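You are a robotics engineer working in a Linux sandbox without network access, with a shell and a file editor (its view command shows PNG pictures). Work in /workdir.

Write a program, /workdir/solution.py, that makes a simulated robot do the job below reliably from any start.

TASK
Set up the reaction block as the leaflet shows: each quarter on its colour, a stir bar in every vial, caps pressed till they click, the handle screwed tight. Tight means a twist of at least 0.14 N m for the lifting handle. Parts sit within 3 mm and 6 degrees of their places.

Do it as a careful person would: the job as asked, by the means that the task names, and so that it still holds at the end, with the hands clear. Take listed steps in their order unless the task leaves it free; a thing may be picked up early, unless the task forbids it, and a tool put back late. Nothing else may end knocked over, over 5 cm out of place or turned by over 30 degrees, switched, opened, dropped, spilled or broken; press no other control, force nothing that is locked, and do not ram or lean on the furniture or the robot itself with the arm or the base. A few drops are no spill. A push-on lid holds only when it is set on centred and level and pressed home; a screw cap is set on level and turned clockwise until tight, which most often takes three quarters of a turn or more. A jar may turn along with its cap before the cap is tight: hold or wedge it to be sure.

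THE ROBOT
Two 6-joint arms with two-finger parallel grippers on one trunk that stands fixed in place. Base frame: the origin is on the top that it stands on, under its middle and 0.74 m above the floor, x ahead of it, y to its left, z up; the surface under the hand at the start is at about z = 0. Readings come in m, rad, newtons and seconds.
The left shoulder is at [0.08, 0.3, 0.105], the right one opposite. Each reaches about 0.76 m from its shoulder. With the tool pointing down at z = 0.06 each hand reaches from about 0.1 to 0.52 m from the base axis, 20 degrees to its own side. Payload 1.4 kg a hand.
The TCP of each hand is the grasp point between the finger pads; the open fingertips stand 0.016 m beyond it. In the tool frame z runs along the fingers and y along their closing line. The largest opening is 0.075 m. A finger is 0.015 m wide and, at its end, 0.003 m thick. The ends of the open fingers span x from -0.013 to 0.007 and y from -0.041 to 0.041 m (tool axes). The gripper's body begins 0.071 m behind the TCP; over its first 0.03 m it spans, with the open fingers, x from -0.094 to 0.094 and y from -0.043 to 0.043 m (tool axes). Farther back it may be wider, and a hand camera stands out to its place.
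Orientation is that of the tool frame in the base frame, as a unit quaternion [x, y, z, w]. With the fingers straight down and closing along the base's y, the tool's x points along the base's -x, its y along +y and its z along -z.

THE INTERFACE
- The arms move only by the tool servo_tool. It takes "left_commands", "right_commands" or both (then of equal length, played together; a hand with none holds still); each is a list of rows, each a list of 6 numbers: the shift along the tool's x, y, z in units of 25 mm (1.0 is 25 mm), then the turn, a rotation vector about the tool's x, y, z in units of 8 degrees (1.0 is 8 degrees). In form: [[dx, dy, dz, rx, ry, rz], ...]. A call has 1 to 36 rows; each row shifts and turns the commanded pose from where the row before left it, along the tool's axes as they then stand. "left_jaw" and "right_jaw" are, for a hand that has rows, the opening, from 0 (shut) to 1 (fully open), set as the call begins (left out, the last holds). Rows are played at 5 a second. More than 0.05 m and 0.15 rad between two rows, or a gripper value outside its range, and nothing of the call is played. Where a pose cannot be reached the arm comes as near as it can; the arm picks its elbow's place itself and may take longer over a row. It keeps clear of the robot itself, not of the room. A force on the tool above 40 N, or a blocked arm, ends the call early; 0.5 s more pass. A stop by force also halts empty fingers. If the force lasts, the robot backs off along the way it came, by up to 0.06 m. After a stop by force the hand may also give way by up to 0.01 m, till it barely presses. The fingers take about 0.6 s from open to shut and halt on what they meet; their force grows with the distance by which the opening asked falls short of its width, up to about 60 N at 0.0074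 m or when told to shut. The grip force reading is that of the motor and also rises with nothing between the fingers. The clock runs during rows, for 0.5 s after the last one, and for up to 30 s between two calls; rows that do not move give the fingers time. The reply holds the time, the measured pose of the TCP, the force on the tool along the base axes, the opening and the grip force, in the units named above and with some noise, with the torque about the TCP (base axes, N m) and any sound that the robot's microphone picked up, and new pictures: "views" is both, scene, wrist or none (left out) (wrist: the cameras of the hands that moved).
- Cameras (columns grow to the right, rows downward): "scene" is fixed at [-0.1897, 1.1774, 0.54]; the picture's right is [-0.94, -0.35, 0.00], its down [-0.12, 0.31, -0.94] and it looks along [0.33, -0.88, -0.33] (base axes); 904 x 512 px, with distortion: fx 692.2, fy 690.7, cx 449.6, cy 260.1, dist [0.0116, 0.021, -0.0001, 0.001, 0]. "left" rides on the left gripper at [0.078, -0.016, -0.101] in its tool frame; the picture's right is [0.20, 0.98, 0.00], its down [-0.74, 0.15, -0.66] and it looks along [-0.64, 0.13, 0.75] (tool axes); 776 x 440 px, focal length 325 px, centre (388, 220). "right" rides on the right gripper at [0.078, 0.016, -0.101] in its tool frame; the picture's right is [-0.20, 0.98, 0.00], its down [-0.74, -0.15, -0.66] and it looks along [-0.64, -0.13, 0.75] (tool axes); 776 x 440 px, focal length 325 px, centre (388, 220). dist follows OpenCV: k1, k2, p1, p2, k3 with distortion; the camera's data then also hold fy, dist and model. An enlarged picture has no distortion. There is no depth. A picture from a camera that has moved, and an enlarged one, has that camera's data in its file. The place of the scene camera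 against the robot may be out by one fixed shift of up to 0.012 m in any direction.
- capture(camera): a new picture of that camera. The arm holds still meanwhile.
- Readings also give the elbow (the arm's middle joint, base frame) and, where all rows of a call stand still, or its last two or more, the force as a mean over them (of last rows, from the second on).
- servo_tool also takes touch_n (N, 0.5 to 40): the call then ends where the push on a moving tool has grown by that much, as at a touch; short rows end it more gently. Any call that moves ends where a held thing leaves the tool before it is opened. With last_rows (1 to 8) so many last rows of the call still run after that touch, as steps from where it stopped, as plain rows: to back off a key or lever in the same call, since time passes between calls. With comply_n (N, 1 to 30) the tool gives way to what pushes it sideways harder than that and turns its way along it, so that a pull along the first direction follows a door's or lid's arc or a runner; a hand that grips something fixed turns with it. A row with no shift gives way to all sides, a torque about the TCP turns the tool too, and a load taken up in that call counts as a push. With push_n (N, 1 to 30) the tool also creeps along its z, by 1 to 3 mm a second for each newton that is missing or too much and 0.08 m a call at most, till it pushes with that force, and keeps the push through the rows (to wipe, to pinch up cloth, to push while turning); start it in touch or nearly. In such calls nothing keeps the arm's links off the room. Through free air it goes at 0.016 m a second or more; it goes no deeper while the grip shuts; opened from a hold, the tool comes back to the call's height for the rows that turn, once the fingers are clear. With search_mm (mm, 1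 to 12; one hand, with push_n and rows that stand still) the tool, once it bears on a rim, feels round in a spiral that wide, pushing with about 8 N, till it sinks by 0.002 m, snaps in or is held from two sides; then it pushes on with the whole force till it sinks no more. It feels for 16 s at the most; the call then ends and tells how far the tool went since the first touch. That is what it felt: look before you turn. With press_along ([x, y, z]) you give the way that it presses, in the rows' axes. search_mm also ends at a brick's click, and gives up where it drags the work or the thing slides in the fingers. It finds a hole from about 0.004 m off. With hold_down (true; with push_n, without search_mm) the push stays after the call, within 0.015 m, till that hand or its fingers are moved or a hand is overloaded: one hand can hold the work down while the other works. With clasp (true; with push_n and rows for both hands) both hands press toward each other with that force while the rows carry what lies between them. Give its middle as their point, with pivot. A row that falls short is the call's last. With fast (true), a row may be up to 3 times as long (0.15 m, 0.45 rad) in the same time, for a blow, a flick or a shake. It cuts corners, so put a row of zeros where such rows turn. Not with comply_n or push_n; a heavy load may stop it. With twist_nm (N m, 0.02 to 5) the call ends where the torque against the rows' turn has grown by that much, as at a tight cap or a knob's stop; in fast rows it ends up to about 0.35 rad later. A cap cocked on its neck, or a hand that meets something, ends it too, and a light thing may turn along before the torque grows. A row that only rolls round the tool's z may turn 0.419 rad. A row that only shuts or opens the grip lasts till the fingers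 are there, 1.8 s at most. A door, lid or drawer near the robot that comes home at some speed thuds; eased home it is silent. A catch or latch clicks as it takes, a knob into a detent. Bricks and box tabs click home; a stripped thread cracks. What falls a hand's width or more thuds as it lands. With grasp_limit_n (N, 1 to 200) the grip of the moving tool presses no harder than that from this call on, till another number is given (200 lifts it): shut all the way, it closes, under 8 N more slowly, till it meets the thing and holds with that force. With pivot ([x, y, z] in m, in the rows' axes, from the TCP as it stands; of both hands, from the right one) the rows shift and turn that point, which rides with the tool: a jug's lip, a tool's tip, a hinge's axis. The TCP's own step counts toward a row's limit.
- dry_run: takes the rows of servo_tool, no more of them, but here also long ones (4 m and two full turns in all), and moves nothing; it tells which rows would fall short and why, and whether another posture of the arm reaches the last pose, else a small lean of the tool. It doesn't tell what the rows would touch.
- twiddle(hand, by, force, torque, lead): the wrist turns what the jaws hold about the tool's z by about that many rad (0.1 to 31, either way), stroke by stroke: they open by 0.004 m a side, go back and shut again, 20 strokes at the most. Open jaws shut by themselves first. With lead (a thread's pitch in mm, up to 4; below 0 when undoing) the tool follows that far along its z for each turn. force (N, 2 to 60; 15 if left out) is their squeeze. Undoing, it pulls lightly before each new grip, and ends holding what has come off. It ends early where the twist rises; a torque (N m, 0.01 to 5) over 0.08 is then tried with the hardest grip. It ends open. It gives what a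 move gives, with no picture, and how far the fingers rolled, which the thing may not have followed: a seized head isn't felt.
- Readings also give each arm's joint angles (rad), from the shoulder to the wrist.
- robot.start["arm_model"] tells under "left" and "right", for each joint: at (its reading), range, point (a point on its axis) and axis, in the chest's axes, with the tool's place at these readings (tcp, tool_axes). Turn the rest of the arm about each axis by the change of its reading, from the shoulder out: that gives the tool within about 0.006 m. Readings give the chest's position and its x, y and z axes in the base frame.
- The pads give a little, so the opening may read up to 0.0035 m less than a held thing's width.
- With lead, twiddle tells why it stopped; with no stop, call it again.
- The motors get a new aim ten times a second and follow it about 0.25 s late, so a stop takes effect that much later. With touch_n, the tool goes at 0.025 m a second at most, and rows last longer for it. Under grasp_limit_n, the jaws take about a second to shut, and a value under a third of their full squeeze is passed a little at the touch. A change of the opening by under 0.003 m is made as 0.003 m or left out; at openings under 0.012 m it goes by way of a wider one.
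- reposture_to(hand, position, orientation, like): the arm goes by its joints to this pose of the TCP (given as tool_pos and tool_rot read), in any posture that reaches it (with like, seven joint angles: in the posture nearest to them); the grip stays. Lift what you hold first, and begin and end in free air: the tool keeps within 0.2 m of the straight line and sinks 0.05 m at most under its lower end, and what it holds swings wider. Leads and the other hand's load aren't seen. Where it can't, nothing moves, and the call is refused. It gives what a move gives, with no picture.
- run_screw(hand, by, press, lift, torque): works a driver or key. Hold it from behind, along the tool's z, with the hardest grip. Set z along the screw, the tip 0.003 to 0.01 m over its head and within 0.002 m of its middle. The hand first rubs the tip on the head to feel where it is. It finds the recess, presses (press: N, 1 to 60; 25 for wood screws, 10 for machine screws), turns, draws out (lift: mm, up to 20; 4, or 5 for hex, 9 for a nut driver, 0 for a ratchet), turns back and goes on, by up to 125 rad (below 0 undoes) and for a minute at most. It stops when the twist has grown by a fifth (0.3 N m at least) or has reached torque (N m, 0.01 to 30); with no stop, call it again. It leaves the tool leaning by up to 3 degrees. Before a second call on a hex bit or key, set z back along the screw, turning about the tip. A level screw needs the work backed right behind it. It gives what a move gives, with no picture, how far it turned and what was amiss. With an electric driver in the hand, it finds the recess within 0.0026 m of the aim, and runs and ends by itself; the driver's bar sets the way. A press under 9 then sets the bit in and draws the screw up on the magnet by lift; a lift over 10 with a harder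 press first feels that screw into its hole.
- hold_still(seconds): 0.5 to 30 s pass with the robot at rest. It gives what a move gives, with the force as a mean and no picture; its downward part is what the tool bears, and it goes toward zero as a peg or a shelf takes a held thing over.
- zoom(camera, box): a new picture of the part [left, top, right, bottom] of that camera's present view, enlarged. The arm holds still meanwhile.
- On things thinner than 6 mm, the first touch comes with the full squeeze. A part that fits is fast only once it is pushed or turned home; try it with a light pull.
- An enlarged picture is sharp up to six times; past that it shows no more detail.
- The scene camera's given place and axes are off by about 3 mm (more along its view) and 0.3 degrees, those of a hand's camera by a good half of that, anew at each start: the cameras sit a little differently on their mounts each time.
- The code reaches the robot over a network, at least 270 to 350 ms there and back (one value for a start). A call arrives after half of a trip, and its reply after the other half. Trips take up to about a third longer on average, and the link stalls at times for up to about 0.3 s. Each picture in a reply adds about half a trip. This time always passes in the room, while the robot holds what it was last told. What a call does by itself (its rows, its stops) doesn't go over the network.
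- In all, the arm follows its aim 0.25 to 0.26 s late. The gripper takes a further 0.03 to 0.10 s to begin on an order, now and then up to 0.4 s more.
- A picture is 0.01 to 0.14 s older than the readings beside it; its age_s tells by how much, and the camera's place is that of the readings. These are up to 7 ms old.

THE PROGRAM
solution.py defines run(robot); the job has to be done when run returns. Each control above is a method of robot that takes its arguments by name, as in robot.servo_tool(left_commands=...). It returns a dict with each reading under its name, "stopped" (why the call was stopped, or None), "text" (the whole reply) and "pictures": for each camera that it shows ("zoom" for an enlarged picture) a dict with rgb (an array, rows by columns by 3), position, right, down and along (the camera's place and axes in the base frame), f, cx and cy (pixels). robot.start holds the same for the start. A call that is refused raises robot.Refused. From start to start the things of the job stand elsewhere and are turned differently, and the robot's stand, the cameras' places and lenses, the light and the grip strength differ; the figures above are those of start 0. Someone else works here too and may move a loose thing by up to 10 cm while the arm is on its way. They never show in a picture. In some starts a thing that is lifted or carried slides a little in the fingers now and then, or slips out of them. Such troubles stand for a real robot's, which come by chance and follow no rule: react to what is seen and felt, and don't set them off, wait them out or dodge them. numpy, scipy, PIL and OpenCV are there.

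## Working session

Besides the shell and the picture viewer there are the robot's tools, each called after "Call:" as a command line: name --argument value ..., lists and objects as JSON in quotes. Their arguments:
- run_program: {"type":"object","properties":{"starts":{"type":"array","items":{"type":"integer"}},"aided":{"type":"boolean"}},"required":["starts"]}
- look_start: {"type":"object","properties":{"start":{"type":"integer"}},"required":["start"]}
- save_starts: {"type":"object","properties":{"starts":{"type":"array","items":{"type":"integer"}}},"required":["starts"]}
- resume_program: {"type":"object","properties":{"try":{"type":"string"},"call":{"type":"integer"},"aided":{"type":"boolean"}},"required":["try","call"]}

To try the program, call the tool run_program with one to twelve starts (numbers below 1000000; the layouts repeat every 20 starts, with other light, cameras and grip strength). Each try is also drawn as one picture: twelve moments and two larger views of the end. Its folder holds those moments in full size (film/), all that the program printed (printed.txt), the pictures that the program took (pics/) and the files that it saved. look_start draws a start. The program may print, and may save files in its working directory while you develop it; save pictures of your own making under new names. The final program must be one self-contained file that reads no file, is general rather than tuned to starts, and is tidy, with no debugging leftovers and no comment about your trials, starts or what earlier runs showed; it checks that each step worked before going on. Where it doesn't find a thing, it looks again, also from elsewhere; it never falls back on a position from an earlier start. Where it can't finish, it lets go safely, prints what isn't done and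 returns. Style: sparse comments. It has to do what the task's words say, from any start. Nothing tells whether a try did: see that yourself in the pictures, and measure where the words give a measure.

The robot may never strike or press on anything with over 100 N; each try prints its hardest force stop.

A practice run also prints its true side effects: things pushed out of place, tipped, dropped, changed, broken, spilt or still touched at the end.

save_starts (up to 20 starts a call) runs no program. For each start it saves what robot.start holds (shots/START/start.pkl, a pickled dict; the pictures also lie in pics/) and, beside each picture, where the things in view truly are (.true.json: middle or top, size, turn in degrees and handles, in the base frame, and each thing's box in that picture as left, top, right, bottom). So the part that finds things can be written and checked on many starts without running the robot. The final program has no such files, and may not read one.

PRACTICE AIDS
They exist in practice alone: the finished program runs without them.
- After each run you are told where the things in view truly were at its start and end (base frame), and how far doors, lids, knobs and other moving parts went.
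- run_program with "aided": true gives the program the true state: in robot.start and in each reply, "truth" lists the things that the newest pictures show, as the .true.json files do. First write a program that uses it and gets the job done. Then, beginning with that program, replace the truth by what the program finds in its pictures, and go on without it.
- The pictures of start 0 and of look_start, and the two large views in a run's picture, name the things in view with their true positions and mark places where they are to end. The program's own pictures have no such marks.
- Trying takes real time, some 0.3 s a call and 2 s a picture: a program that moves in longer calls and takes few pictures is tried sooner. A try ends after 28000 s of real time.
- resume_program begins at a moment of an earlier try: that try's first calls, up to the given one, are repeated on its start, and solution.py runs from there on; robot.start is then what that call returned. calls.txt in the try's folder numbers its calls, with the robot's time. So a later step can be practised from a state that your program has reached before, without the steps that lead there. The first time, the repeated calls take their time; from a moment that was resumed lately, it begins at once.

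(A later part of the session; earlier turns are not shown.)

```bash
cd /workdir && cat src/j_job.py
```

```text
class Moved(Trouble):
    pass


HAND_DOUBT = np.diag(np.array([0.003, 0.0015, 0.003, 2.5 * DEG, 6 * DEG, 2.5 * DEG]) ** 2)
SEATED_DOUBT = doubts(0.0006, 0.3 * DEG, 0.7 * DEG, 0.0003)


class Watch(Cell):
    """Keeps track of the parts: on the table, in the hand and on the holder."""

    def near(self, point, reach):
        return [p for p in self.parts if not isinstance(p.shape, Leaflet) and norm(p.middle - point) < reach + p.shape.bound]

    def stack(self):
        return [self.stirrer] + [p for p in self.parts if p.seat]

    def places(self, centre=None, reach=9):
        P = FLOOR_GRID + 0.003 * EZ
        P = P[(P[:, 0] > 0.09) & (radius(P - (0 if centre is None else centre)) < reach)]
        return P[self.distance(P[:, None] + 0.01 * EZ, [p for p in self.parts[2:] if not p.seat], -1) > 0.004]

    def take_stock(self, views):
        places = self.places()
        for shape in self.shapes:
            missing = shape.count - sum(p.shape is shape for p in self.parts)
            if missing:
                self.parts += detect(shape, views, [p for p in self.parts if not isinstance(p.shape, Leaflet)], places)[:missing]

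    def inspect(self, arm, part, earlier=()):
        """Measures a part that is at rest, and the hand against it."""
        view, before = self.look(arm, part.middle + barrel(part.shape.bound + 0.015, [-0.01 * EZ, 0.01 * EZ])), part.T
        others = [p for p in self.near(part.middle, 0.12) if p is not part]
        for reach in (0.005, 0.01):
            part.T = before
            part.doubt = part.resting_doubt()
            view.update()
            adjust([*earlier, view], [part], others, reach, (0.0006, 0.12 * DEG))
            log('inspect', type(part.shape).__name__, part.match, part.points, change(before, part.T) * 1e3)
            shot(view, 'inspect')
            if part.match > 0.45:
                arm.align(view)
                return view
        part.T = before
        self.seek(arm, part)
        raise Moved("a part was not where it had been")

    def seek(self, arm, part):
        views = [self.look(arm)]
        self.parts.remove(part)
        for more in (None, 0, 1):
            if more is not None:
                q, eyes = self.viewpoints(arm, part.middle, (0.24, 0.28), 0.025, 0.11)
                if not len(q):
                    break
                self.travel(arm, q[(norm(eyes[:, None] - [v.eye for v in views]).min(1).clip(0, 0.1) - 0.02 * norm(q - arm.angles)).argmax()])
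                views.append(self.look(arm))
            found = detect(part.shape, views, self.near(part.middle, 0.3), self.places(part.middle, 0.14))
            log('seek', [(p.middle, p.score, p.match) for p in found])
            if found and more is not None:
                part.T = found[0].T
                self.parts.append(part)
                return

    def doubt_grip(self, part):
        tool = part.holder.tool
        part.doubt = moved_doubt(HAND_DOUBT, tool[:3, :3], part.T[:3, 3] - put(tool, 0.008 * EZ))

    def register(self, arm, seat, reach, part=None, wide=False):
        """Measures the hand's camera against what is on the holder, and with that a part in the hand or just put there."""
        size = 0.08 if wide or seat.below.part is self.stirrer else 0.04
        top = put(seat.T, seat.entry * EZ)
        points = np.vstack([(put(self.stirrer.T, RIM * EZ) if size > 0.05 else top) + barrel(size, [0 * EZ]), put(part.T, skin(part.shape))])
        view = self.look(arm, points)
        marks = [p for p in self.stack() if p is not part and not isinstance(p.shape, Bar)]
        before = {p: p.local for p in [*marks, part]}
        if part.holder:
            self.doubt_grip(part)
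        adjust([view], [*marks, part], (), reach, (reach * 0.7, 0.4 * DEG))
        shot(view, 'register')
        count = sum(p.points for p in marks)
        match = sum(p.match * p.points for p in marks) / (count + 10)
        log('register', match, count, 'part', part.match, part.points, change(before[part], part.local) * 1e3, 'cam', change(arm.tool, view.tool) * 1e3)
        if match < 0.4:
            for p, local in before.items():
                p.local = local
            self.follow_holder(arm)
            raise Moved("the holder was not where it had been")
        arm.align(view)
        return view

    def follow_holder(self, arm):
        view, centre = self.look(arm), self.stirrer.T
        taken = {p.shape.paint: p for p in self.stack() if isinstance(p.shape, Quarter)}
        steps = grid(np.arange(-0.12, 0.121, 0.004), np.arange(-0.12, 0.121, 0.004), [0])
        poses = (centre @ pose(steps)[:, None] @ pose(R=about(2, np.arange(-40, 41, 4) * DEG))).reshape(-1, 4, 4)
        score = np.zeros(len(poses))
        for colour in QUADRANT:
            inner, outer = Quarter(colour).stencil() if colour in taken else (spots(0.009, 0, 8), spots(0.017, 0, 8))
            outer = spots(0.011, Quarter.height - 0.002, 6) if colour in taken else outer
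            like = likeness(view.smooth, colour) * (hsv(view.smooth)[..., 2] > 0.25)
            for P, weight in ((inner[::1 + len(inner) // 12], 1), (outer, -0.5)):
                uv = view.pixel(put(poses @ quadrant(colour), P))
                score += weight * (view.pick(like, uv) * view.open_at(uv)).mean(1)
        stack = self.stack()
        marks = [p for p in stack if not isinstance(p.shape, Bar)]
        before = {p: p.T for p in stack}
        for p in stack:
            p.T = poses[score.argmax()] @ inv(centre) @ p.T
        cam = view.cam
        adjust([view], marks, [arm.held] if arm.held else [], 0.006, (0.006, 2 * DEG))
        match = sum(p.match * p.points for p in marks) / (sum(p.points for p in marks) + 10)
        shot(view, 'follow')
        T = cam @ inv(view.cam) @ self.stirrer.T
        T = pose(put(T, RIM * EZ) * [1, 1, 0] + centre[2, 3] * EZ, about(2, yaw_of(T)))
        log('follow holder', score.max(), match, change(centre, T) * 1e3)
        for p in stack:
            p.T = (T @ inv(centre) if match > 0.4 else np.eye(4)) @ before[p]


class Job(Watch):
    def prepare(self):
        self.survey()
        self.find_stirrer()
        self.learn_arms()
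        self.parts.append(find_leaflet(self.views, self.stirrer) or Part(Leaflet(), pose(self.stirrer.T[:3, 3] + 0.14 * EX)))
        self.steps = leaflet_steps(self.stirrer)
        shapes = dict.fromkeys(seat.shape for seats in self.steps.values() for seat in seats)
        self.shapes = sorted(shapes, key=lambda shape: (shape.paint == "label", isinstance(shape, (Probe, Bar))))
        self.take_stock(self.views)
        self.level = level_map(self.views, [p for p in self.parts if p.shape.paint != "label" and p is not self.parts[1]])
        for part in self.parts:
            if isinstance(part.shape, (Probe, Handle)):
                self.fixtures.append(Part(Post(0.006, 0.03 if isinstance(part.shape, Probe) else 0.014), pose(part.T[:3, 3])))
            log(type(part.shape).__name__, part.middle * 1e3, np.degrees(tilt_of(part.T)))
        self.ground = 0.012

    def take(self, part, move):
        arm, grip, shape = move.arm, move.grip, part.shape
        arm.drift, start, twist = np.zeros(6), part.T, inv(part.T) @ move.source
        grasp = lambda back: shifted(part.T @ twist @ grip.T, (part.T @ twist)[:3, :3] @ grip.back * back)
        views = [self.inspect(arm, part)] if self.approach(arm, grasp(HOVER), part.middle, grip.opening) else []
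        self.travel(arm, inverse(arm.base, grasp(HOVER)), grip.opening)
        self.inspect(arm, part, views)
        if norm(put(start, shape.middle) - part.middle) > 0.012:
            raise Moved("a part had shifted")
        part.failed.append((arm, grasp(0)))
        arm.glide(grasp(0.022))
        arm.settle(grasp(0.022), within=0.001)
        arm.glide(grasp(0), 0.008, free=False)
        miss = arm.miss(grasp(0), np.zeros(3))
        if 0.0012 < norm(miss) < 0.004:
            arm.glide(grasp(0), free=False)
        log('at grasp', miss * 1e3, arm.miss(grasp(0), np.zeros(3)) * 1e3, arm.wrench)
        if norm(arm.miss(grasp(0), np.zeros(3))) < 0.004:
            arm.grip(0, grasp_limit_n=shape.squeeze)
            log('gap', arm.gap, grip.width)
        if not -0.0045 < arm.gap - grip.width < 0.003:
            arm.grip(grip.opening)
            arm.glide(grasp(HOVER))
            raise Trouble("the grip failed")
        part.failed.pop()
        part.T = arm.tool @ inv(grip.T)
        part.hand_to(arm)
        arm.held, arm.held_gap, arm.used = part, arm.gap, grip
        arm.glide(shifted(arm.tool, 0.036 * (part.T[:3, 2] if isinstance(shape, Probe) else EZ)))
        self.check_grip(arm)

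    def check_grip(self, arm):
        part = arm.held
        if arm.gap < arm.held_gap - 0.004:
            part.hand_to(None)
            arm.held = None
            log('lost', arm.gap)
            self.seek(arm, part)
            raise Trouble("a part slipped out")

    def release(self, arm):
        part, grip = arm.held, arm.used
        arm.grip(grip.opening)
        back = arm.tool[:3, :3] @ grip.T[:3, :3].T @ grip.back
        part.hand_to(None)
        arm.held = None
        arm.glide(shifted(arm.tool, back * HOVER))

    def holding(self, arm, station):
        """The best pose for the part in the hand at that station."""
        cost, poses = rate(self, arm, arm.held, station, [arm.used])
        if not np.isfinite(cost[0]):
            raise Trouble("the place is out of reach with this grip")
        return poses[0]

    def put_down(self, arm, station):
        part, T = arm.held, self.holding(arm, station)
        self.travel(arm, inverse(arm.base, shifted(T, station.rise * EZ) @ inv(part.local)))
        self.check_grip(arm)
        view = self.look(arm, put(part.T, skin(part.shape) * 1.3))
        self.doubt_grip(part)
        adjust([view], [part], (), 0.005)
        shot(view, 'in hand')
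        arm.glide(shifted(T, 0.008 * EZ) @ inv(part.local))
        for depth in (0.003, 0.006, 0.009):
            goal = shifted(T, -depth * EZ) @ inv(part.local)
            arm.glide(goal, 0.004, free=False)
            log('put down', depth, arm.miss(goal, np.zeros(3)) * 1e3, arm.wrench)
            if arm.miss(goal, np.zeros(3))[2] > 0.003:
                break
        arm.relax()
        self.release(arm)

    def line_up(self, arm, seat):
        """Brings the part in the hand over its seat. Returns the tool's pose for each height of the part above that."""
        part, station = arm.held, seat.station()
        spin = inv(seat.T) @ (self.first_stroke(arm, station) if isinstance(seat.shape, Handle) else self.holding(arm, station))
        over = lambda height: shifted(seat.T @ spin, height * EZ) @ inv(part.local)
        if self.approach(arm, over(station.rise), put(self.stirrer.T, RIM * EZ)):
            self.check_grip(arm)
            self.register(arm, seat, 0.006, part, True)
        self.travel(arm, inverse(arm.base, over(station.rise)))
        for k, height in enumerate([station.rise] + [seat.entry + 0.003] * 4):
            arm.settle(over(height), part.local[:3, 3])
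            self.check_grip(arm)
            self.register(arm, seat, 0.002 if k else 0.004, part)
            miss = arm.miss(over(height), part.local[:3, 3])
            log('line up', k, miss * 1e3, np.degrees(change(arm.tool, over(height))[3:]))
            if k and radius(miss) < 0.001:
                break
        arm.settle(over(height), part.local[:3, 3], 0.0005)
        return over

    def sink(self, arm, over, height):
        """Lowers the part to that height, and stirs it about if it catches. Returns by how much it stays higher."""
        point = arm.held.local[:3, 3]
        for size in (0, 0.002, 0.004):
            if size:
                ring = heading(np.arange(13) * np.pi / 4) * size * ramp(np.arange(13), 12, 9)[:, None]
                arm.follow(inverse(arm.base, np.array([shifted(over(height - 0.001), d) for d in ring])), 0.004, free=False)
            else:
                arm.glide(over(height), 0.005, free=False)
            miss = arm.miss(over(height), point)
            log('sink', height, size, miss * 1e3, arm.wrench)
            if miss[2] < 0.0035:
                break
        return miss[2]

    def insert(self, arm, seat):
        part, over = arm.held, self.line_up(arm, seat)
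        if isinstance(seat.shape, Cap):
            self.press(arm, over, seat)
        elif isinstance(seat.shape, Handle):
            self.screw(arm, over, seat)
        elif isinstance(seat.shape, Bar):
            arm.glide(over(0))
            arm.settle(over(0), part.local[:3, 3], 0.0005)
        else:
            for height in (seat.entry - 0.008, arm.used.early - 0.002):
                if self.sink(arm, over, height) > 0.005:
                    arm.glide(over(seat.entry + 0.006))
                    raise Trouble("a part did not go in")
            arm.relax()
        self.release(arm)
        part.T = shifted(part.T, (seat.T - part.T)[2, 3] * EZ)
        self.verify(arm, seat, part)

    def verify(self, arm, seat, part):
        if isinstance(seat.shape, Bar):
            part.T = shifted(part.T, -0.063 * EZ)
            shot(self.look(arm, seat.T[:3, 3] + barrel(0.04, [0 * EZ, -0.06 * EZ])), 'bar')
        else:
            part.doubt = doubts(0.002, 3 * DEG, part.shape.spin, 0.004)
            self.register(arm, seat, 0.004, part)
            off = inv(seat.T) @ part.T
            log('verify', off[:3, 3] * 1e3, np.degrees([tilt_of(off), yaw_of(off)]), part.match)
        part.seat, seat.part, part.doubt = seat, part, SEATED_DOUBT
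        if isinstance(seat.shape, Vial):
            part.doubt = doubts(0.0005, 1.5 * DEG, 1e-4, 0.0003)

    def press(self, arm, over, seat):
        arm.glide(over(seat.entry - 0.004), 0.004, free=False)
        log('cap on', arm.miss(over(0), arm.held.local[:3, 3]) * 1e3, arm.wrench)
        for depth in (0.002, 0.008, 0.014, 0.02):
            reply = arm.glide(over(-depth), 0.004, free=False)
            log('press', depth, arm.miss(over(0), arm.held.local[:3, 3]) * 1e3, arm.wrench, arm.gap, reply['text'][:150])
            if "click" in reply["text"].lower():
                break
        arm.relax()

    def strokes(self, arm, T, local):
        """Tool poses that turn the handle clockwise, over the widest range that is free."""
        angles = np.arange(180, -181, -5) * DEG
        tools = T @ pose(R=about(2, angles)) @ inv(local)
        q = inverse(arm.base, tools)
        good = (arm.leeway(q) > 0.04) & (abs(q[:, 4]) < 0.7)
        good[good] = self.clearance(arm, q[good], arm.used.opening, skip=[arm.held]) > 0.004
        runs = [list(run) for ok, run in itertools.groupby(range(len(q)), good.__getitem__) if ok]
        return angles[min(runs, key=lambda run: abs(np.array(run) - 36).min())] if runs else angles[36:37]

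    def first_stroke(self, arm, station):
        T = self.holding(arm, station)
        angles = self.strokes(arm, T, arm.held.local)
        station.poses = T @ pose(R=about(2, angles[angles < 61 * DEG][:6]))
        return self.holding(arm, station)

    def screw(self, arm, over, seat):
        part = arm.held
        self.sink(arm, over, seat.entry - 0.007)
        arm.glide(over(0.002), 0.004, free=False)
        T = over(0) @ part.local
        angles = self.strokes(arm, T, part.local)
        angles = angles[(angles < 1e-3)][:25]
        log('strokes', np.degrees(angles[[0, -1]]), part.T[:3, 3] * 1e3)
        for stroke in range(14):
            height = (part.T - T)[2, 3]
            path = lambda angles, z: inverse(arm.base, shifted(T, z * EZ) @ pose(R=about(2, angles)) @ inv(part.local))
            for piece in np.array_split(angles[1:], 3):
                reply = arm.follow(path(piece, height - 0.002), 0.02, free=False, twist_nm=0.25)
                log('stroke', stroke, (part.T - T)[:3, 3] * 1e3, np.degrees(yaw_of(inv(T) @ part.T) - piece[-1]), arm.wrench, arm.gap, reply["stopped"], reply["text"][:0])
                if reply["stopped"]:
                    arm.relax()
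                    return
            arm.relax()
            arm.grip(arm.used.opening)
            height = (part.T - T)[2, 3]
            arm.follow(path(angles[::-1], height), 0.035)
            arm.settle(forward(arm.base, path(angles[:1], height)[0]), part.local[:3, 3] + part.local[:3, 2] * 0.06)
            arm.grip(0, grasp_limit_n=part.shape.squeeze)

    def fill(self, seat):
        for attempt in range(8):
            try:
                arm = next((a for a in self.arms if a.held), None)
                if arm:
                    self.insert(arm, seat)
                    return
                parts = [p for p in self.parts if p.shape is seat.shape and not p.seat]
                if not parts:
                    self.survey()
                    self.take_stock(self.views)
                    continue
                goal = seat.station()
                part, move = plan(self, parts, goal)
                log('PLAN', type(seat.shape).__name__, seat.shape.paint, move.cost, move.arm.name, part.middle * 1e3, 'tilt', np.degrees(np.arccos(-move.grip.T[2, 2])),
                    'relay' if move.station is not goal else '', move.station.poses[0][:3, 3] * 1e3)
                if not np.isfinite(move.cost):
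                    raise Trouble("no way to reach it")
                self.take(part, move)
                if move.station is goal:
                    self.insert(move.arm, seat)
                    return
                self.put_down(move.arm, move.station)
            except Trouble as trouble:
                log('TROUBLE', trouble)
        raise Trouble("a part could not be seated")

    def work(self):
        self.prepare()
        for name, seats in self.steps.items():
            while any(s.part is None for s in seats):
                checkpoint(self)
                self.fill(hardest(self, [s for s in seats if s.part is None]))
        for arm in self.arms:
            self.park(arm)
```

```bash
cd /workdir && cat src/a_kin.py src/b_shapes.py src/c_view.py
```

```text
import functools
import itertools

import cv2
import numpy as np
from scipy.optimize import least_squares
from scipy.spatial.transform import Rotation

DEG = np.pi / 180
EX, EY, EZ = np.eye(3)

# Arm joints: azimuth, shoulder, elbow, wrist pitch, wrist yaw, roll.
SHOULDER = (0.02, 0.1051)
UPPER, FORE, WRIST, TOOL = 0.264, (0.245, 0.06), 0.074, np.array([0.044, 0, 0.1663])
LOW = np.array([-2.5, -1.2, 0.72, -1.5, -1.45, -2.05])
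HIGH = np.array([2.5, 2.0, 3.0, 1.536, 1.45, 2.05])
TOOL_AXES = np.array([[0.0, 0, 1], [0, 1, 0], [-1, 0, 0]])


def unit(v):
    return v / np.maximum(np.linalg.norm(v, axis=-1, keepdims=True), 1e-12)


def norm(v):
    return np.linalg.norm(v, axis=-1)


def wrap(a):
    return (a + np.pi) % (2 * np.pi) - np.pi


def grid(*axes):
    return np.stack(np.meshgrid(*axes, indexing="ij"), -1).reshape(-1, len(axes)).astype(float)


def turn(v):
    return cv2.Rodrigues(np.asarray(v, float))[0]


def turn_of(R):
    return Rotation.from_matrix(R).as_rotvec()


def about(axis, angle):
    c, s = np.cos(angle), np.sin(angle)
    i, j = (axis + 1) % 3, (axis + 2) % 3
    R = np.zeros(np.shape(angle) + (3, 3))
    R[..., axis, axis] = 1
    R[..., i, i] = R[..., j, j] = c
    R[..., j, i], R[..., i, j] = s, -s
    return R


def pose(p=(0, 0, 0), R=np.eye(3)):
    T = np.zeros(np.broadcast_shapes(np.shape(p)[:-1], np.shape(R)[:-2]) + (4, 4))
    T[..., :3, :3], T[..., :3, 3], T[..., 3, 3] = R, p, 1
    return T


def spins(step, span=360):
    return pose(R=about(2, np.arange(0, span, step) * DEG))


def inv(T):
    return np.linalg.inv(T)


def put(T, P):
    return P @ np.swapaxes(T[..., :3, :3], -1, -2) + (T[..., None, :3, 3] if T.ndim > 2 else T[:3, 3])


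def shifted(T, d):
    T = T.copy()
    T[..., :3, 3] += d
    return T


def nudged(T, x):
    return pose(T[:3, 3] + x[:3], turn(x[3:]) @ T[:3, :3])


def change(A, B):
    return np.r_[B[:3, 3] - A[:3, 3], turn_of(B[:3, :3] @ A[:3, :3].T)]


def yaw_of(T):
    return np.arctan2(T[1, 0], T[0, 0])


def tilt_of(T):
    return np.arccos(np.clip(T[2, 2], -1, 1))


def heading(a):
    return np.stack([np.cos(a), np.sin(a), 0 * a], -1)


def links(base, q):
    """Poses of upper arm, forearm, wrist link and tool for joint angles q (..., 6)."""
    q = np.asarray(q, float)
    Z = about(2, q[..., 0])
    upper = pose(base + Z @ [SHOULDER[0], 0, SHOULDER[1]], Z @ about(1, q[..., 1]))
    fore = upper @ pose([0, 0, UPPER], about(1, q[..., 2] - np.pi / 2))
    wrist = fore @ pose([FORE[0], 0, FORE[1]], about(1, q[..., 3]))
    hand = wrist @ pose([WRIST, 0, 0], about(2, q[..., 4]) @ about(0, q[..., 5]))
    return upper, fore, wrist, hand @ pose(TOOL_AXES @ TOOL, TOOL_AXES)


def forward(base, q):
    return links(base, q)[3]


def inverse(base, T):
    W = T[..., :3, 3] - T[..., :3, :3] @ TOOL - base
    azimuth = np.arctan2(W[..., 1], W[..., 0])
    M = about(2, -azimuth) @ T[..., :3, :3] @ TOOL_AXES.T
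    pitch = np.arctan2(-M[..., 2, 0], M[..., 0, 0])
    r = np.hypot(W[..., 0], W[..., 1]) - SHOULDER[0] - WRIST * np.cos(pitch)
    h = W[..., 2] - SHOULDER[1] + WRIST * np.sin(pitch)
    fore = np.hypot(*FORE)
    bend = np.arccos(np.clip((r * r + h * h - UPPER ** 2 - fore ** 2) / (2 * UPPER * fore), -1, 1))
    shoulder = np.arctan2(r, h) - np.arctan2(fore * np.sin(bend), UPPER + fore * np.cos(bend))
    elbow = bend + np.arctan2(FORE[1], FORE[0])
    return np.stack([azimuth, shoulder, elbow, wrap(pitch - shoulder - elbow + np.pi / 2),
                     np.arcsin(np.clip(M[..., 1, 0], -1, 1)), np.arctan2(-M[..., 1, 2], M[..., 1, 1])], -1)


def leeway(q):
    return np.minimum(q - LOW, HIGH - q).min(-1)


def aimed(base, p, tilt=0.0, roll=0.0, side=0.0):
    """Tool pose at p, leaning away from the arm's base by tilt and to its left by side."""
    Z = about(2, np.arctan2(p[1] - base[1], p[0] - base[0]))
    return pose(p, Z @ about(1, -tilt) @ about(0, side) @ np.diag([-1.0, 1, -1]) @ about(2, roll))




def radius(P):
    return np.hypot(P[..., 0], P[..., 1])


def tube(P, inner, outer, low, high):
    r = radius(P)
    d = np.maximum(r - outer, np.maximum(low - P[..., 2], P[..., 2] - high))
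    return np.maximum(d, inner - r) if inner else d


def block(P, low, high):
    return np.maximum(np.subtract(low, P), P - high).max(-1)


def circle(r, z, n, face, paint, centre=(0, 0), start=0.0, span=2 * np.pi):
    """An edge: points, tangents, the way (outward, upward) in which its face lies, and that face's paint."""
    a = start + (np.arange(n) + 0.5) * span / n
    return heading(a) * r + [*centre, z], heading(a + np.pi / 2), heading(a) * face[0] + EZ * face[1], paint


def line(a, b, n, face, paint):
    a, b = np.array(a, float), np.array(b, float)
    return a + (b - a) * np.linspace(0.08, 0.92, n)[:, None], np.tile(unit(b - a), (n, 1)), np.tile(face, (n, 1)), paint


def flanks(eye, r, low, high, n, paint):
    a, half = np.arctan2(eye[1], eye[0]), np.arccos(min(1.0, r / max(radius(eye), 1e-6)))
    return [line(d * r + low * EZ, d * r + high * EZ, n, -d, paint) for d in heading(np.array([a - half, a + half]))]


INWARD, OUTWARD, UPWARD, DOWNWARD = (-1, 0), (1, 0), (0, 1), (0, -1)
QUADRANT = {"yellow": 0, "green": np.pi / 2, "blue": np.pi, "red": -np.pi / 2}
PLATE, FLOOR, RIM, POST, STUD = 0.066, 0.072, 0.084, 0.106, 0.118
PITCH_CIRCLE = 0.037


def spots(r, z, n):
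    return circle(r, z, n, INWARD, None)[0]


class Shape:
    """Lean and spin say how far a resting part may be off its guess; drop is the height of its painted body."""
    opaque, symmetric, paint, lean, spin, count = True, True, "steel", 4 * DEG, 1e-4, 1
    outer, height, drop, squeeze, least = 0.0, 0.0, 0.0, 20, 0.85

    def __init__(self, paint=None):
        self.paint = paint or self.paint
        self.middle = EZ * self.height / 2
        self.bound = np.hypot(self.outer, self.height / 2)

    def stencil(self):
        """Points of the top face, and points just beside it."""
        return spots(self.outer * 0.6, self.height - 0.002, 8), spots(self.outer + 0.005, self.height - 0.002, 12)


class Leaflet(Shape):
    """A board that leans back along x, with the origin in the middle of its foot."""
    outer, height = 0.33, 0.28

    def distance(self, P):
        return np.maximum(block(P, (0, -0.215, -0.1), (0.2, 0.215, self.height)), 0.48 * P[..., 2] - 0.877 * P[..., 0])


class Stirrer(Shape):
    outer, height, symmetric = 0.15, STUD, False

    def edges(self, eye):
        dots = [circle(0.013, FLOOR, 28, INWARD, c, 0.036 * heading(a + np.pi / 4)[:2]) for c, a in QUADRANT.items()]
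        return dots + [circle(0.062, RIM - 0.002, 40, OUTWARD, "steel"), circle(0.066, RIM - 0.0003, 40, INWARD, "steel"),
                       circle(0.008, POST - 0.001, 12, INWARD, "steel"), circle(0.002, STUD, 8, INWARD, "steel"),
                       *flanks(eye, 0.008, FLOOR + 0.012, POST, 6, "steel")]

    def distance(self, P):
        rim = np.maximum(tube(P, 0.062, 0.066, PLATE, RIM), (P[..., 2] - RIM + 0.064 - radius(P)) * 0.707)
        ribs = np.maximum(tube(P, 0, 0.062, PLATE, FLOOR + 0.008), np.minimum(abs(P[..., 0]), abs(P[..., 1])) - 0.0015)
        return np.minimum.reduce([block(P, (-0.125, -0.08, -0.1), (0.081, 0.08, 0.056)), tube(P, 0, 0.077, 0.05, PLATE),
                                  tube(P, 0, 0.066, 0.05, FLOOR), rim, ribs, tube(P, 0, 0.008, FLOOR, POST), tube(P, 0, 0.003, POST, STUD)])


class Ring(Shape):
    inner, outer, height, paint = 0.0666, 0.075, 0.028, "white"
    drop, squeeze = height, 50

    def stencil(self):
        return spots(0.071, self.height, 24), np.vstack([spots(0.059, self.height, 16), spots(0.083, self.height, 16)])

    def edges(self, eye):
        return [circle(self.outer, 0.0275, 48, INWARD, "white"), circle(self.outer, 0.001, 48, UPWARD, "white"),
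                circle(self.inner, 0.026, 48, OUTWARD, "white"), circle(self.inner, 0.0017, 48, UPWARD, "white"),
                *flanks(eye, self.outer, 0, self.height, 4, "white")]

    def distance(self, P):
        return np.maximum(tube(P, self.inner, self.outer, 0, self.height), (P[..., 2] - 0.026 + self.inner - radius(P)) * 0.707)


class Quarter(Shape):
    """Its origin lies under the vial hole, its x points away from the holder's axis."""
    outer, height, symmetric = 0.044, 0.034, False
    arc, flat, nose, bore, depth = 0.0609, 0.0019, 0.0095, 0.01425, 0.028
    socket, drop, lean, spin = np.array([0.0061, -0.0298]), height, 6 * DEG, 8 * DEG
    squeeze = 45

    def stencil(self):
        P = grid(np.arange(-0.036, 0.037, 0.006), np.arange(-0.051, 0.052, 0.006), [self.height])
        d = self.outline(P)
        return P[(d < -0.002) & (radius(P) > self.bore + 0.002)][::2], P[(d > 0.002) & (d < 0.007)][::2]

    def outline(self, P):
        Q = P + EX * PITCH_CIRCLE
        return np.maximum.reduce([radius(Q) - self.arc, self.nose - Q[..., 0], self.flat - (Q[..., 0] - abs(Q[..., 1])) * 0.7071])

    def corners(self):
        far, near = np.sqrt(self.arc ** 2 - self.flat ** 2), self.nose * np.sqrt(2) - self.flat
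        P = np.array([[near, self.flat, 0], [far, self.flat, 0], [self.flat, far, 0], [self.flat, near, 0]])
        return P @ about(2, np.pi / 4) - EX * PITCH_CIRCLE

    def edges(self, eye):
        C, top, half, paint = self.corners() + EZ * 0.0003, EZ * 0.0333, np.pi / 4 - np.arcsin(self.flat / self.arc), self.paint
        out = [circle(self.arc, z, 14, face, paint, (-PITCH_CIRCLE, 0), -half, 2 * half) for z, face in ((0.0003, UPWARD), (0.0336, INWARD))]
        out += [circle(self.bore, 0.0325, 24, OUTWARD, paint)]
        for i, j, n in ((0, 1, 10), (2, 3, 10), (3, 0, 3)):
            out += [line(C[i], C[j], n, EZ, paint), line(C[i] + top, C[j] + top, n, np.cross(EZ, unit(C[j] - C[i])), paint)]
        out += [line(c, c + top, 5, -unit(c), paint) for c in C]
        if paint == "red":
            out += [circle(0.0025, 0.0325, 10, OUTWARD, paint, self.socket)]
        return out

    def distance(self, P):
        body = np.maximum.reduce([self.outline(P), -P[..., 2], P[..., 2] - 0.0336])
        r = np.minimum(radius(P) - self.bore, radius(P[..., :2] - self.socket) - 0.0025 if self.paint == "red" else 1)
        hole = np.minimum(r, (r + 0.0325 - P[..., 2]) * 0.707)
        return np.maximum(body, -np.maximum(hole, self.height - self.depth - P[..., 2]))


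class Handle(Shape):
    outer, height, shaft, neck, paint = 0.014, 0.074, 0.007, 0.055, "black"
    drop = height - neck

    def edges(self, eye):
        return [circle(0.0118, 0.073, 20, INWARD, "black"), circle(0.013, self.neck, 24, UPWARD, "black"),
                circle(self.shaft, 0, 20, UPWARD, "steel"), circle(self.shaft, 0.0126, 20, UPWARD, "steel"),
                *flanks(eye, 0.0135, self.neck, self.height, 5, "black"), *flanks(eye, self.shaft, 0, self.neck, 14, "steel")]

    def distance(self, P):
        return np.minimum(tube(P, 0, self.shaft, 0, self.height), tube(P, 0, 0.0132, self.neck, 0.073))


class Probe(Shape):
    outer, height, rod, neck, paint = 0.0065, 0.1, 0.002, 0.0768, "orange"
    drop = height - neck

    def edges(self, eye):
        return [circle(self.outer, 0.098, 16, INWARD, "orange"), circle(self.outer, self.neck, 16, UPWARD, "orange"),
                *flanks(eye, self.outer, self.neck, self.height, 8, "orange"), *flanks(eye, self.rod, 0, self.neck, 18, "steel")]

    def distance(self, P):
        return np.minimum(tube(P, 0, self.rod, 0, self.height), tube(P, 0, self.outer, self.neck, 0.098))


class Vial(Shape):
    outer, height, label, opaque, paint = 0.013, 0.062, (0.039, 0.049), False, "label"
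    count, lean = 4, 2 * DEG

    def edges(self, eye):
        return [circle(0.0133, self.label[0], 28, UPWARD, "label"), circle(0.0133, self.label[1], 28, DOWNWARD, "label"),
                circle(self.outer, self.height, 20, INWARD, "steel"), circle(0.012, 0, 20, INWARD, "steel"),
                *flanks(eye, 0.0133, *self.label, 4, "label"), *flanks(eye, self.outer, 0, self.height, 12, "steel")]

    def distance(self, P):
        return tube(P, 0, self.outer, 0, self.height)


class Cap(Shape):
    outer, height, paint = 0.0169, 0.012, "orange"
    count, lean, drop = 4, 10 * DEG, height

    def edges(self, eye):
        return [circle(self.outer, 0.0108, 28, INWARD, "orange"), circle(self.outer, 0.0003, 28, UPWARD, "orange"),
                *flanks(eye, self.outer, 0, self.height, 3, "orange")]

    def distance(self, P):
        return np.maximum(tube(P, 0, self.outer, 0, self.height), (radius(P) - self.outer + P[..., 2] - 0.0108) * 0.707)


class Bar(Shape):
    """A short rod along y, with the origin in its middle."""
    outer, thick, symmetric, paint = 0.009, 0.0035, False, "label"
    count, lean, spin, drop, squeeze, least = 4, 2 * DEG, 10 * DEG, 0.002, 12, 1.36

    def stencil(self):
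        return grid([0], np.linspace(-0.006, 0.006, 4), [0.001]), spots(1, 0, 12) * [0.008, 0.0135, 0]

    def edges(self, eye):
        R = about(0, -np.pi / 2)
        rod = [circle(0.0022, -self.outer, 10, UPWARD, "label"), circle(0.0022, self.outer, 10, DOWNWARD, "label"),
               *flanks(eye @ R, 0.0034, -0.007, 0.007, 8, "label")]
        return [(P @ R.T, along @ R.T, face @ R.T, paint) for P, along, face, paint in rod]

    def distance(self, P):
        return tube(P[..., [2, 0, 1]], 0, self.thick, -self.outer, self.outer)


class Post(Shape):
    def __init__(self, outer, height):
        self.outer, self.height = outer, height
        super().__init__()

    def distance(self, P):
        return tube(P, 0, self.outer, 0, self.height)


def doubts(shift, lean, spin=None, rise=None):
    return np.diag(np.array([shift, shift, rise or shift, lean, lean, spin or lean]) ** 2)


def moved_doubt(doubt, axes, offset):
    """A doubt given along these axes, as it is in the room's axes at a point that far off."""
    A = np.kron(np.eye(2), axes)
    A[:3, 3:] = np.cross(axes.T, offset).T
    return A @ doubt @ A.T


class Part:
    """A thing with its pose: in the room, or in the frame of the tool that holds it."""

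    def __init__(self, shape, T, doubt=None):
        self.shape, self.holder, self.local, self.seat = shape, None, T, None
        self.doubt, self.failed = self.resting_doubt() if doubt is None else doubt, []

    def resting_doubt(self):
        lean, spin = (self.shape.lean, self.shape.spin) if self.T[2, 2] > 0.5 else (3 * DEG, 8 * DEG)
        return moved_doubt(doubts(0.004, lean, spin), np.eye(3), self.T[:3, 3] - self.middle)

    @property
    def T(self):
        return self.holder.tool @ self.local if self.holder else self.local

    @T.setter
    def T(self, T):
        self.local = inv(self.holder.tool) @ T if self.holder else T

    @property
    def middle(self):
        return put(self.T, self.shape.middle)

    def pose_in(self, view):
        return view.tool @ self.local if self.holder is view.arm else self.T

    def nudge(self, x):
        self.T = nudged(self.T, x)

    def shunned(self, arms, grips, poses):
        """Added costs for grips like those that failed on this part."""
        tools = poses @ np.array([g.T for _ in arms for g in grips])
        same = lambda arm: np.repeat([a is arm for a in arms], len(grips))
        return sum(1.5 * same(arm) * ramp(norm((tools - T)[:, :3].reshape(-1, 12)), 0.7, 0.2) for arm, T in self.failed)

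    def hand_to(self, arm):
        T, self.holder = self.T, arm
        self.T = T


FINGER = np.array([[0.016, -0.005, 0.0035], [-0.010, -0.027, 0.0086], [-0.032, -0.046, 0.016],
                   [-0.046, -0.060, 0.023], [-0.057, -0.094, 0.027], [-0.072, -0.094, 0.027]])
FINGER_EDGE = 0.007


def finger_slices(gap):
    """Corners of both fingers, level by level, in the tool frame: (2, levels, 4, 3)."""
    return np.array([[[[x, side * (gap / 2 + t), z] for x in (FINGER_EDGE, back) for t in (0, thick)]
                      for z, back, thick in FINGER] for side in (-1, 1)])


class View:
    def __init__(self, picture, arm):
        self.arm, self.joints, self.gap = arm, arm.joints(), arm.gap
        self.f, self.centre = picture["f"], np.array([picture["cx"], picture["cy"]]) - 0.5
        self.size = np.array(picture["rgb"].shape[1::-1])
        balanced = picture["rgb"][..., :3].astype(np.float32) * arm.balance
        self.smooth = np.clip(cv2.GaussianBlur(balanced, (0, 0), 0.7) + 0.5, 0, 255).astype(np.uint8)
        self.update()
        self.free = self.unmasked()

    def update(self):
        self.place(self.arm.true_pose(self.joints) @ self.arm.lens)

    def place(self, cam):
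        self.cam, self.eye, self.back, self.tool = cam, cam[:3, 3], inv(cam), cam @ inv(self.arm.lens)

    def nudge(self, x):
        self.place(nudged(self.cam, x))

    def pixel(self, P):
        Q = put(self.back, P)
        return self.centre + self.f * Q[..., :2] / np.maximum(Q[..., 2:], 0.005)

    def ray(self, uv):
        d = (np.asarray(uv, float) - self.centre) / self.f
        return unit(np.concatenate([d, np.ones(d.shape[:-1] + (1,))], -1) @ self.cam[:3, :3].T)

    def at_height(self, uv, z):
        d = self.ray(uv)
        return self.eye + d * (z - self.eye[2]) / np.minimum(d[..., 2:], -0.02)

    def inside(self, uv, border=2):
        return ((uv > border) & (uv < self.size - 1 - border)).all(-1)

    def cover(self, bodies):
        """The pixels that these convex bodies take up."""
        mask = np.zeros(self.smooth.shape[:2], np.uint8)
        for P in bodies:
            P = P[put(self.back, P)[:, 2] > 0.005]
            if len(P):
                cv2.fillConvexPoly(mask, cv2.convexHull(np.round(np.clip(self.pixel(P), -9000, 9000)).astype(np.int32)), 1)
        k = 2 * int(self.f * 0.006) + 1
        return cv2.dilate(mask, np.ones((k, k), np.uint8)) > 0

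    def unmasked(self):
        body = grid((-0.09, 0.009), (-0.045, 0.045), (-0.07, -0.088))
        fingers = [f[k:k + 2].reshape(-1, 3) for f in finger_slices(self.gap) for k in range(len(f) - 1)]
        return ~self.cover(put(self.tool, P) for P in fingers + [body])

    def pick(self, image, uv):
        i = np.clip(uv + 0.5, 0, self.size - 1).astype(int)
        return image[i[..., 1], i[..., 0]]

    def open_at(self, uv):
        return self.inside(uv) & self.pick(self.free, uv)

    def sample(self, uv, image=None):
        image = self.smooth if image is None else image
        flat = np.clip(uv.reshape(-1, 2), 0, self.size - 1.001)
        i = flat.astype(int)
        a, b = (flat - i).T.reshape((2, -1) + (1,) * (image.ndim - 2))
        x, y = i.T
        out = (image[y, x] * (1 - a) + image[y, x + 1] * a) * (1 - b) + (image[y + 1, x] * (1 - a) + image[y + 1, x + 1] * a) * b
        return out.reshape(uv.shape[:-1] + image.shape[2:])
```

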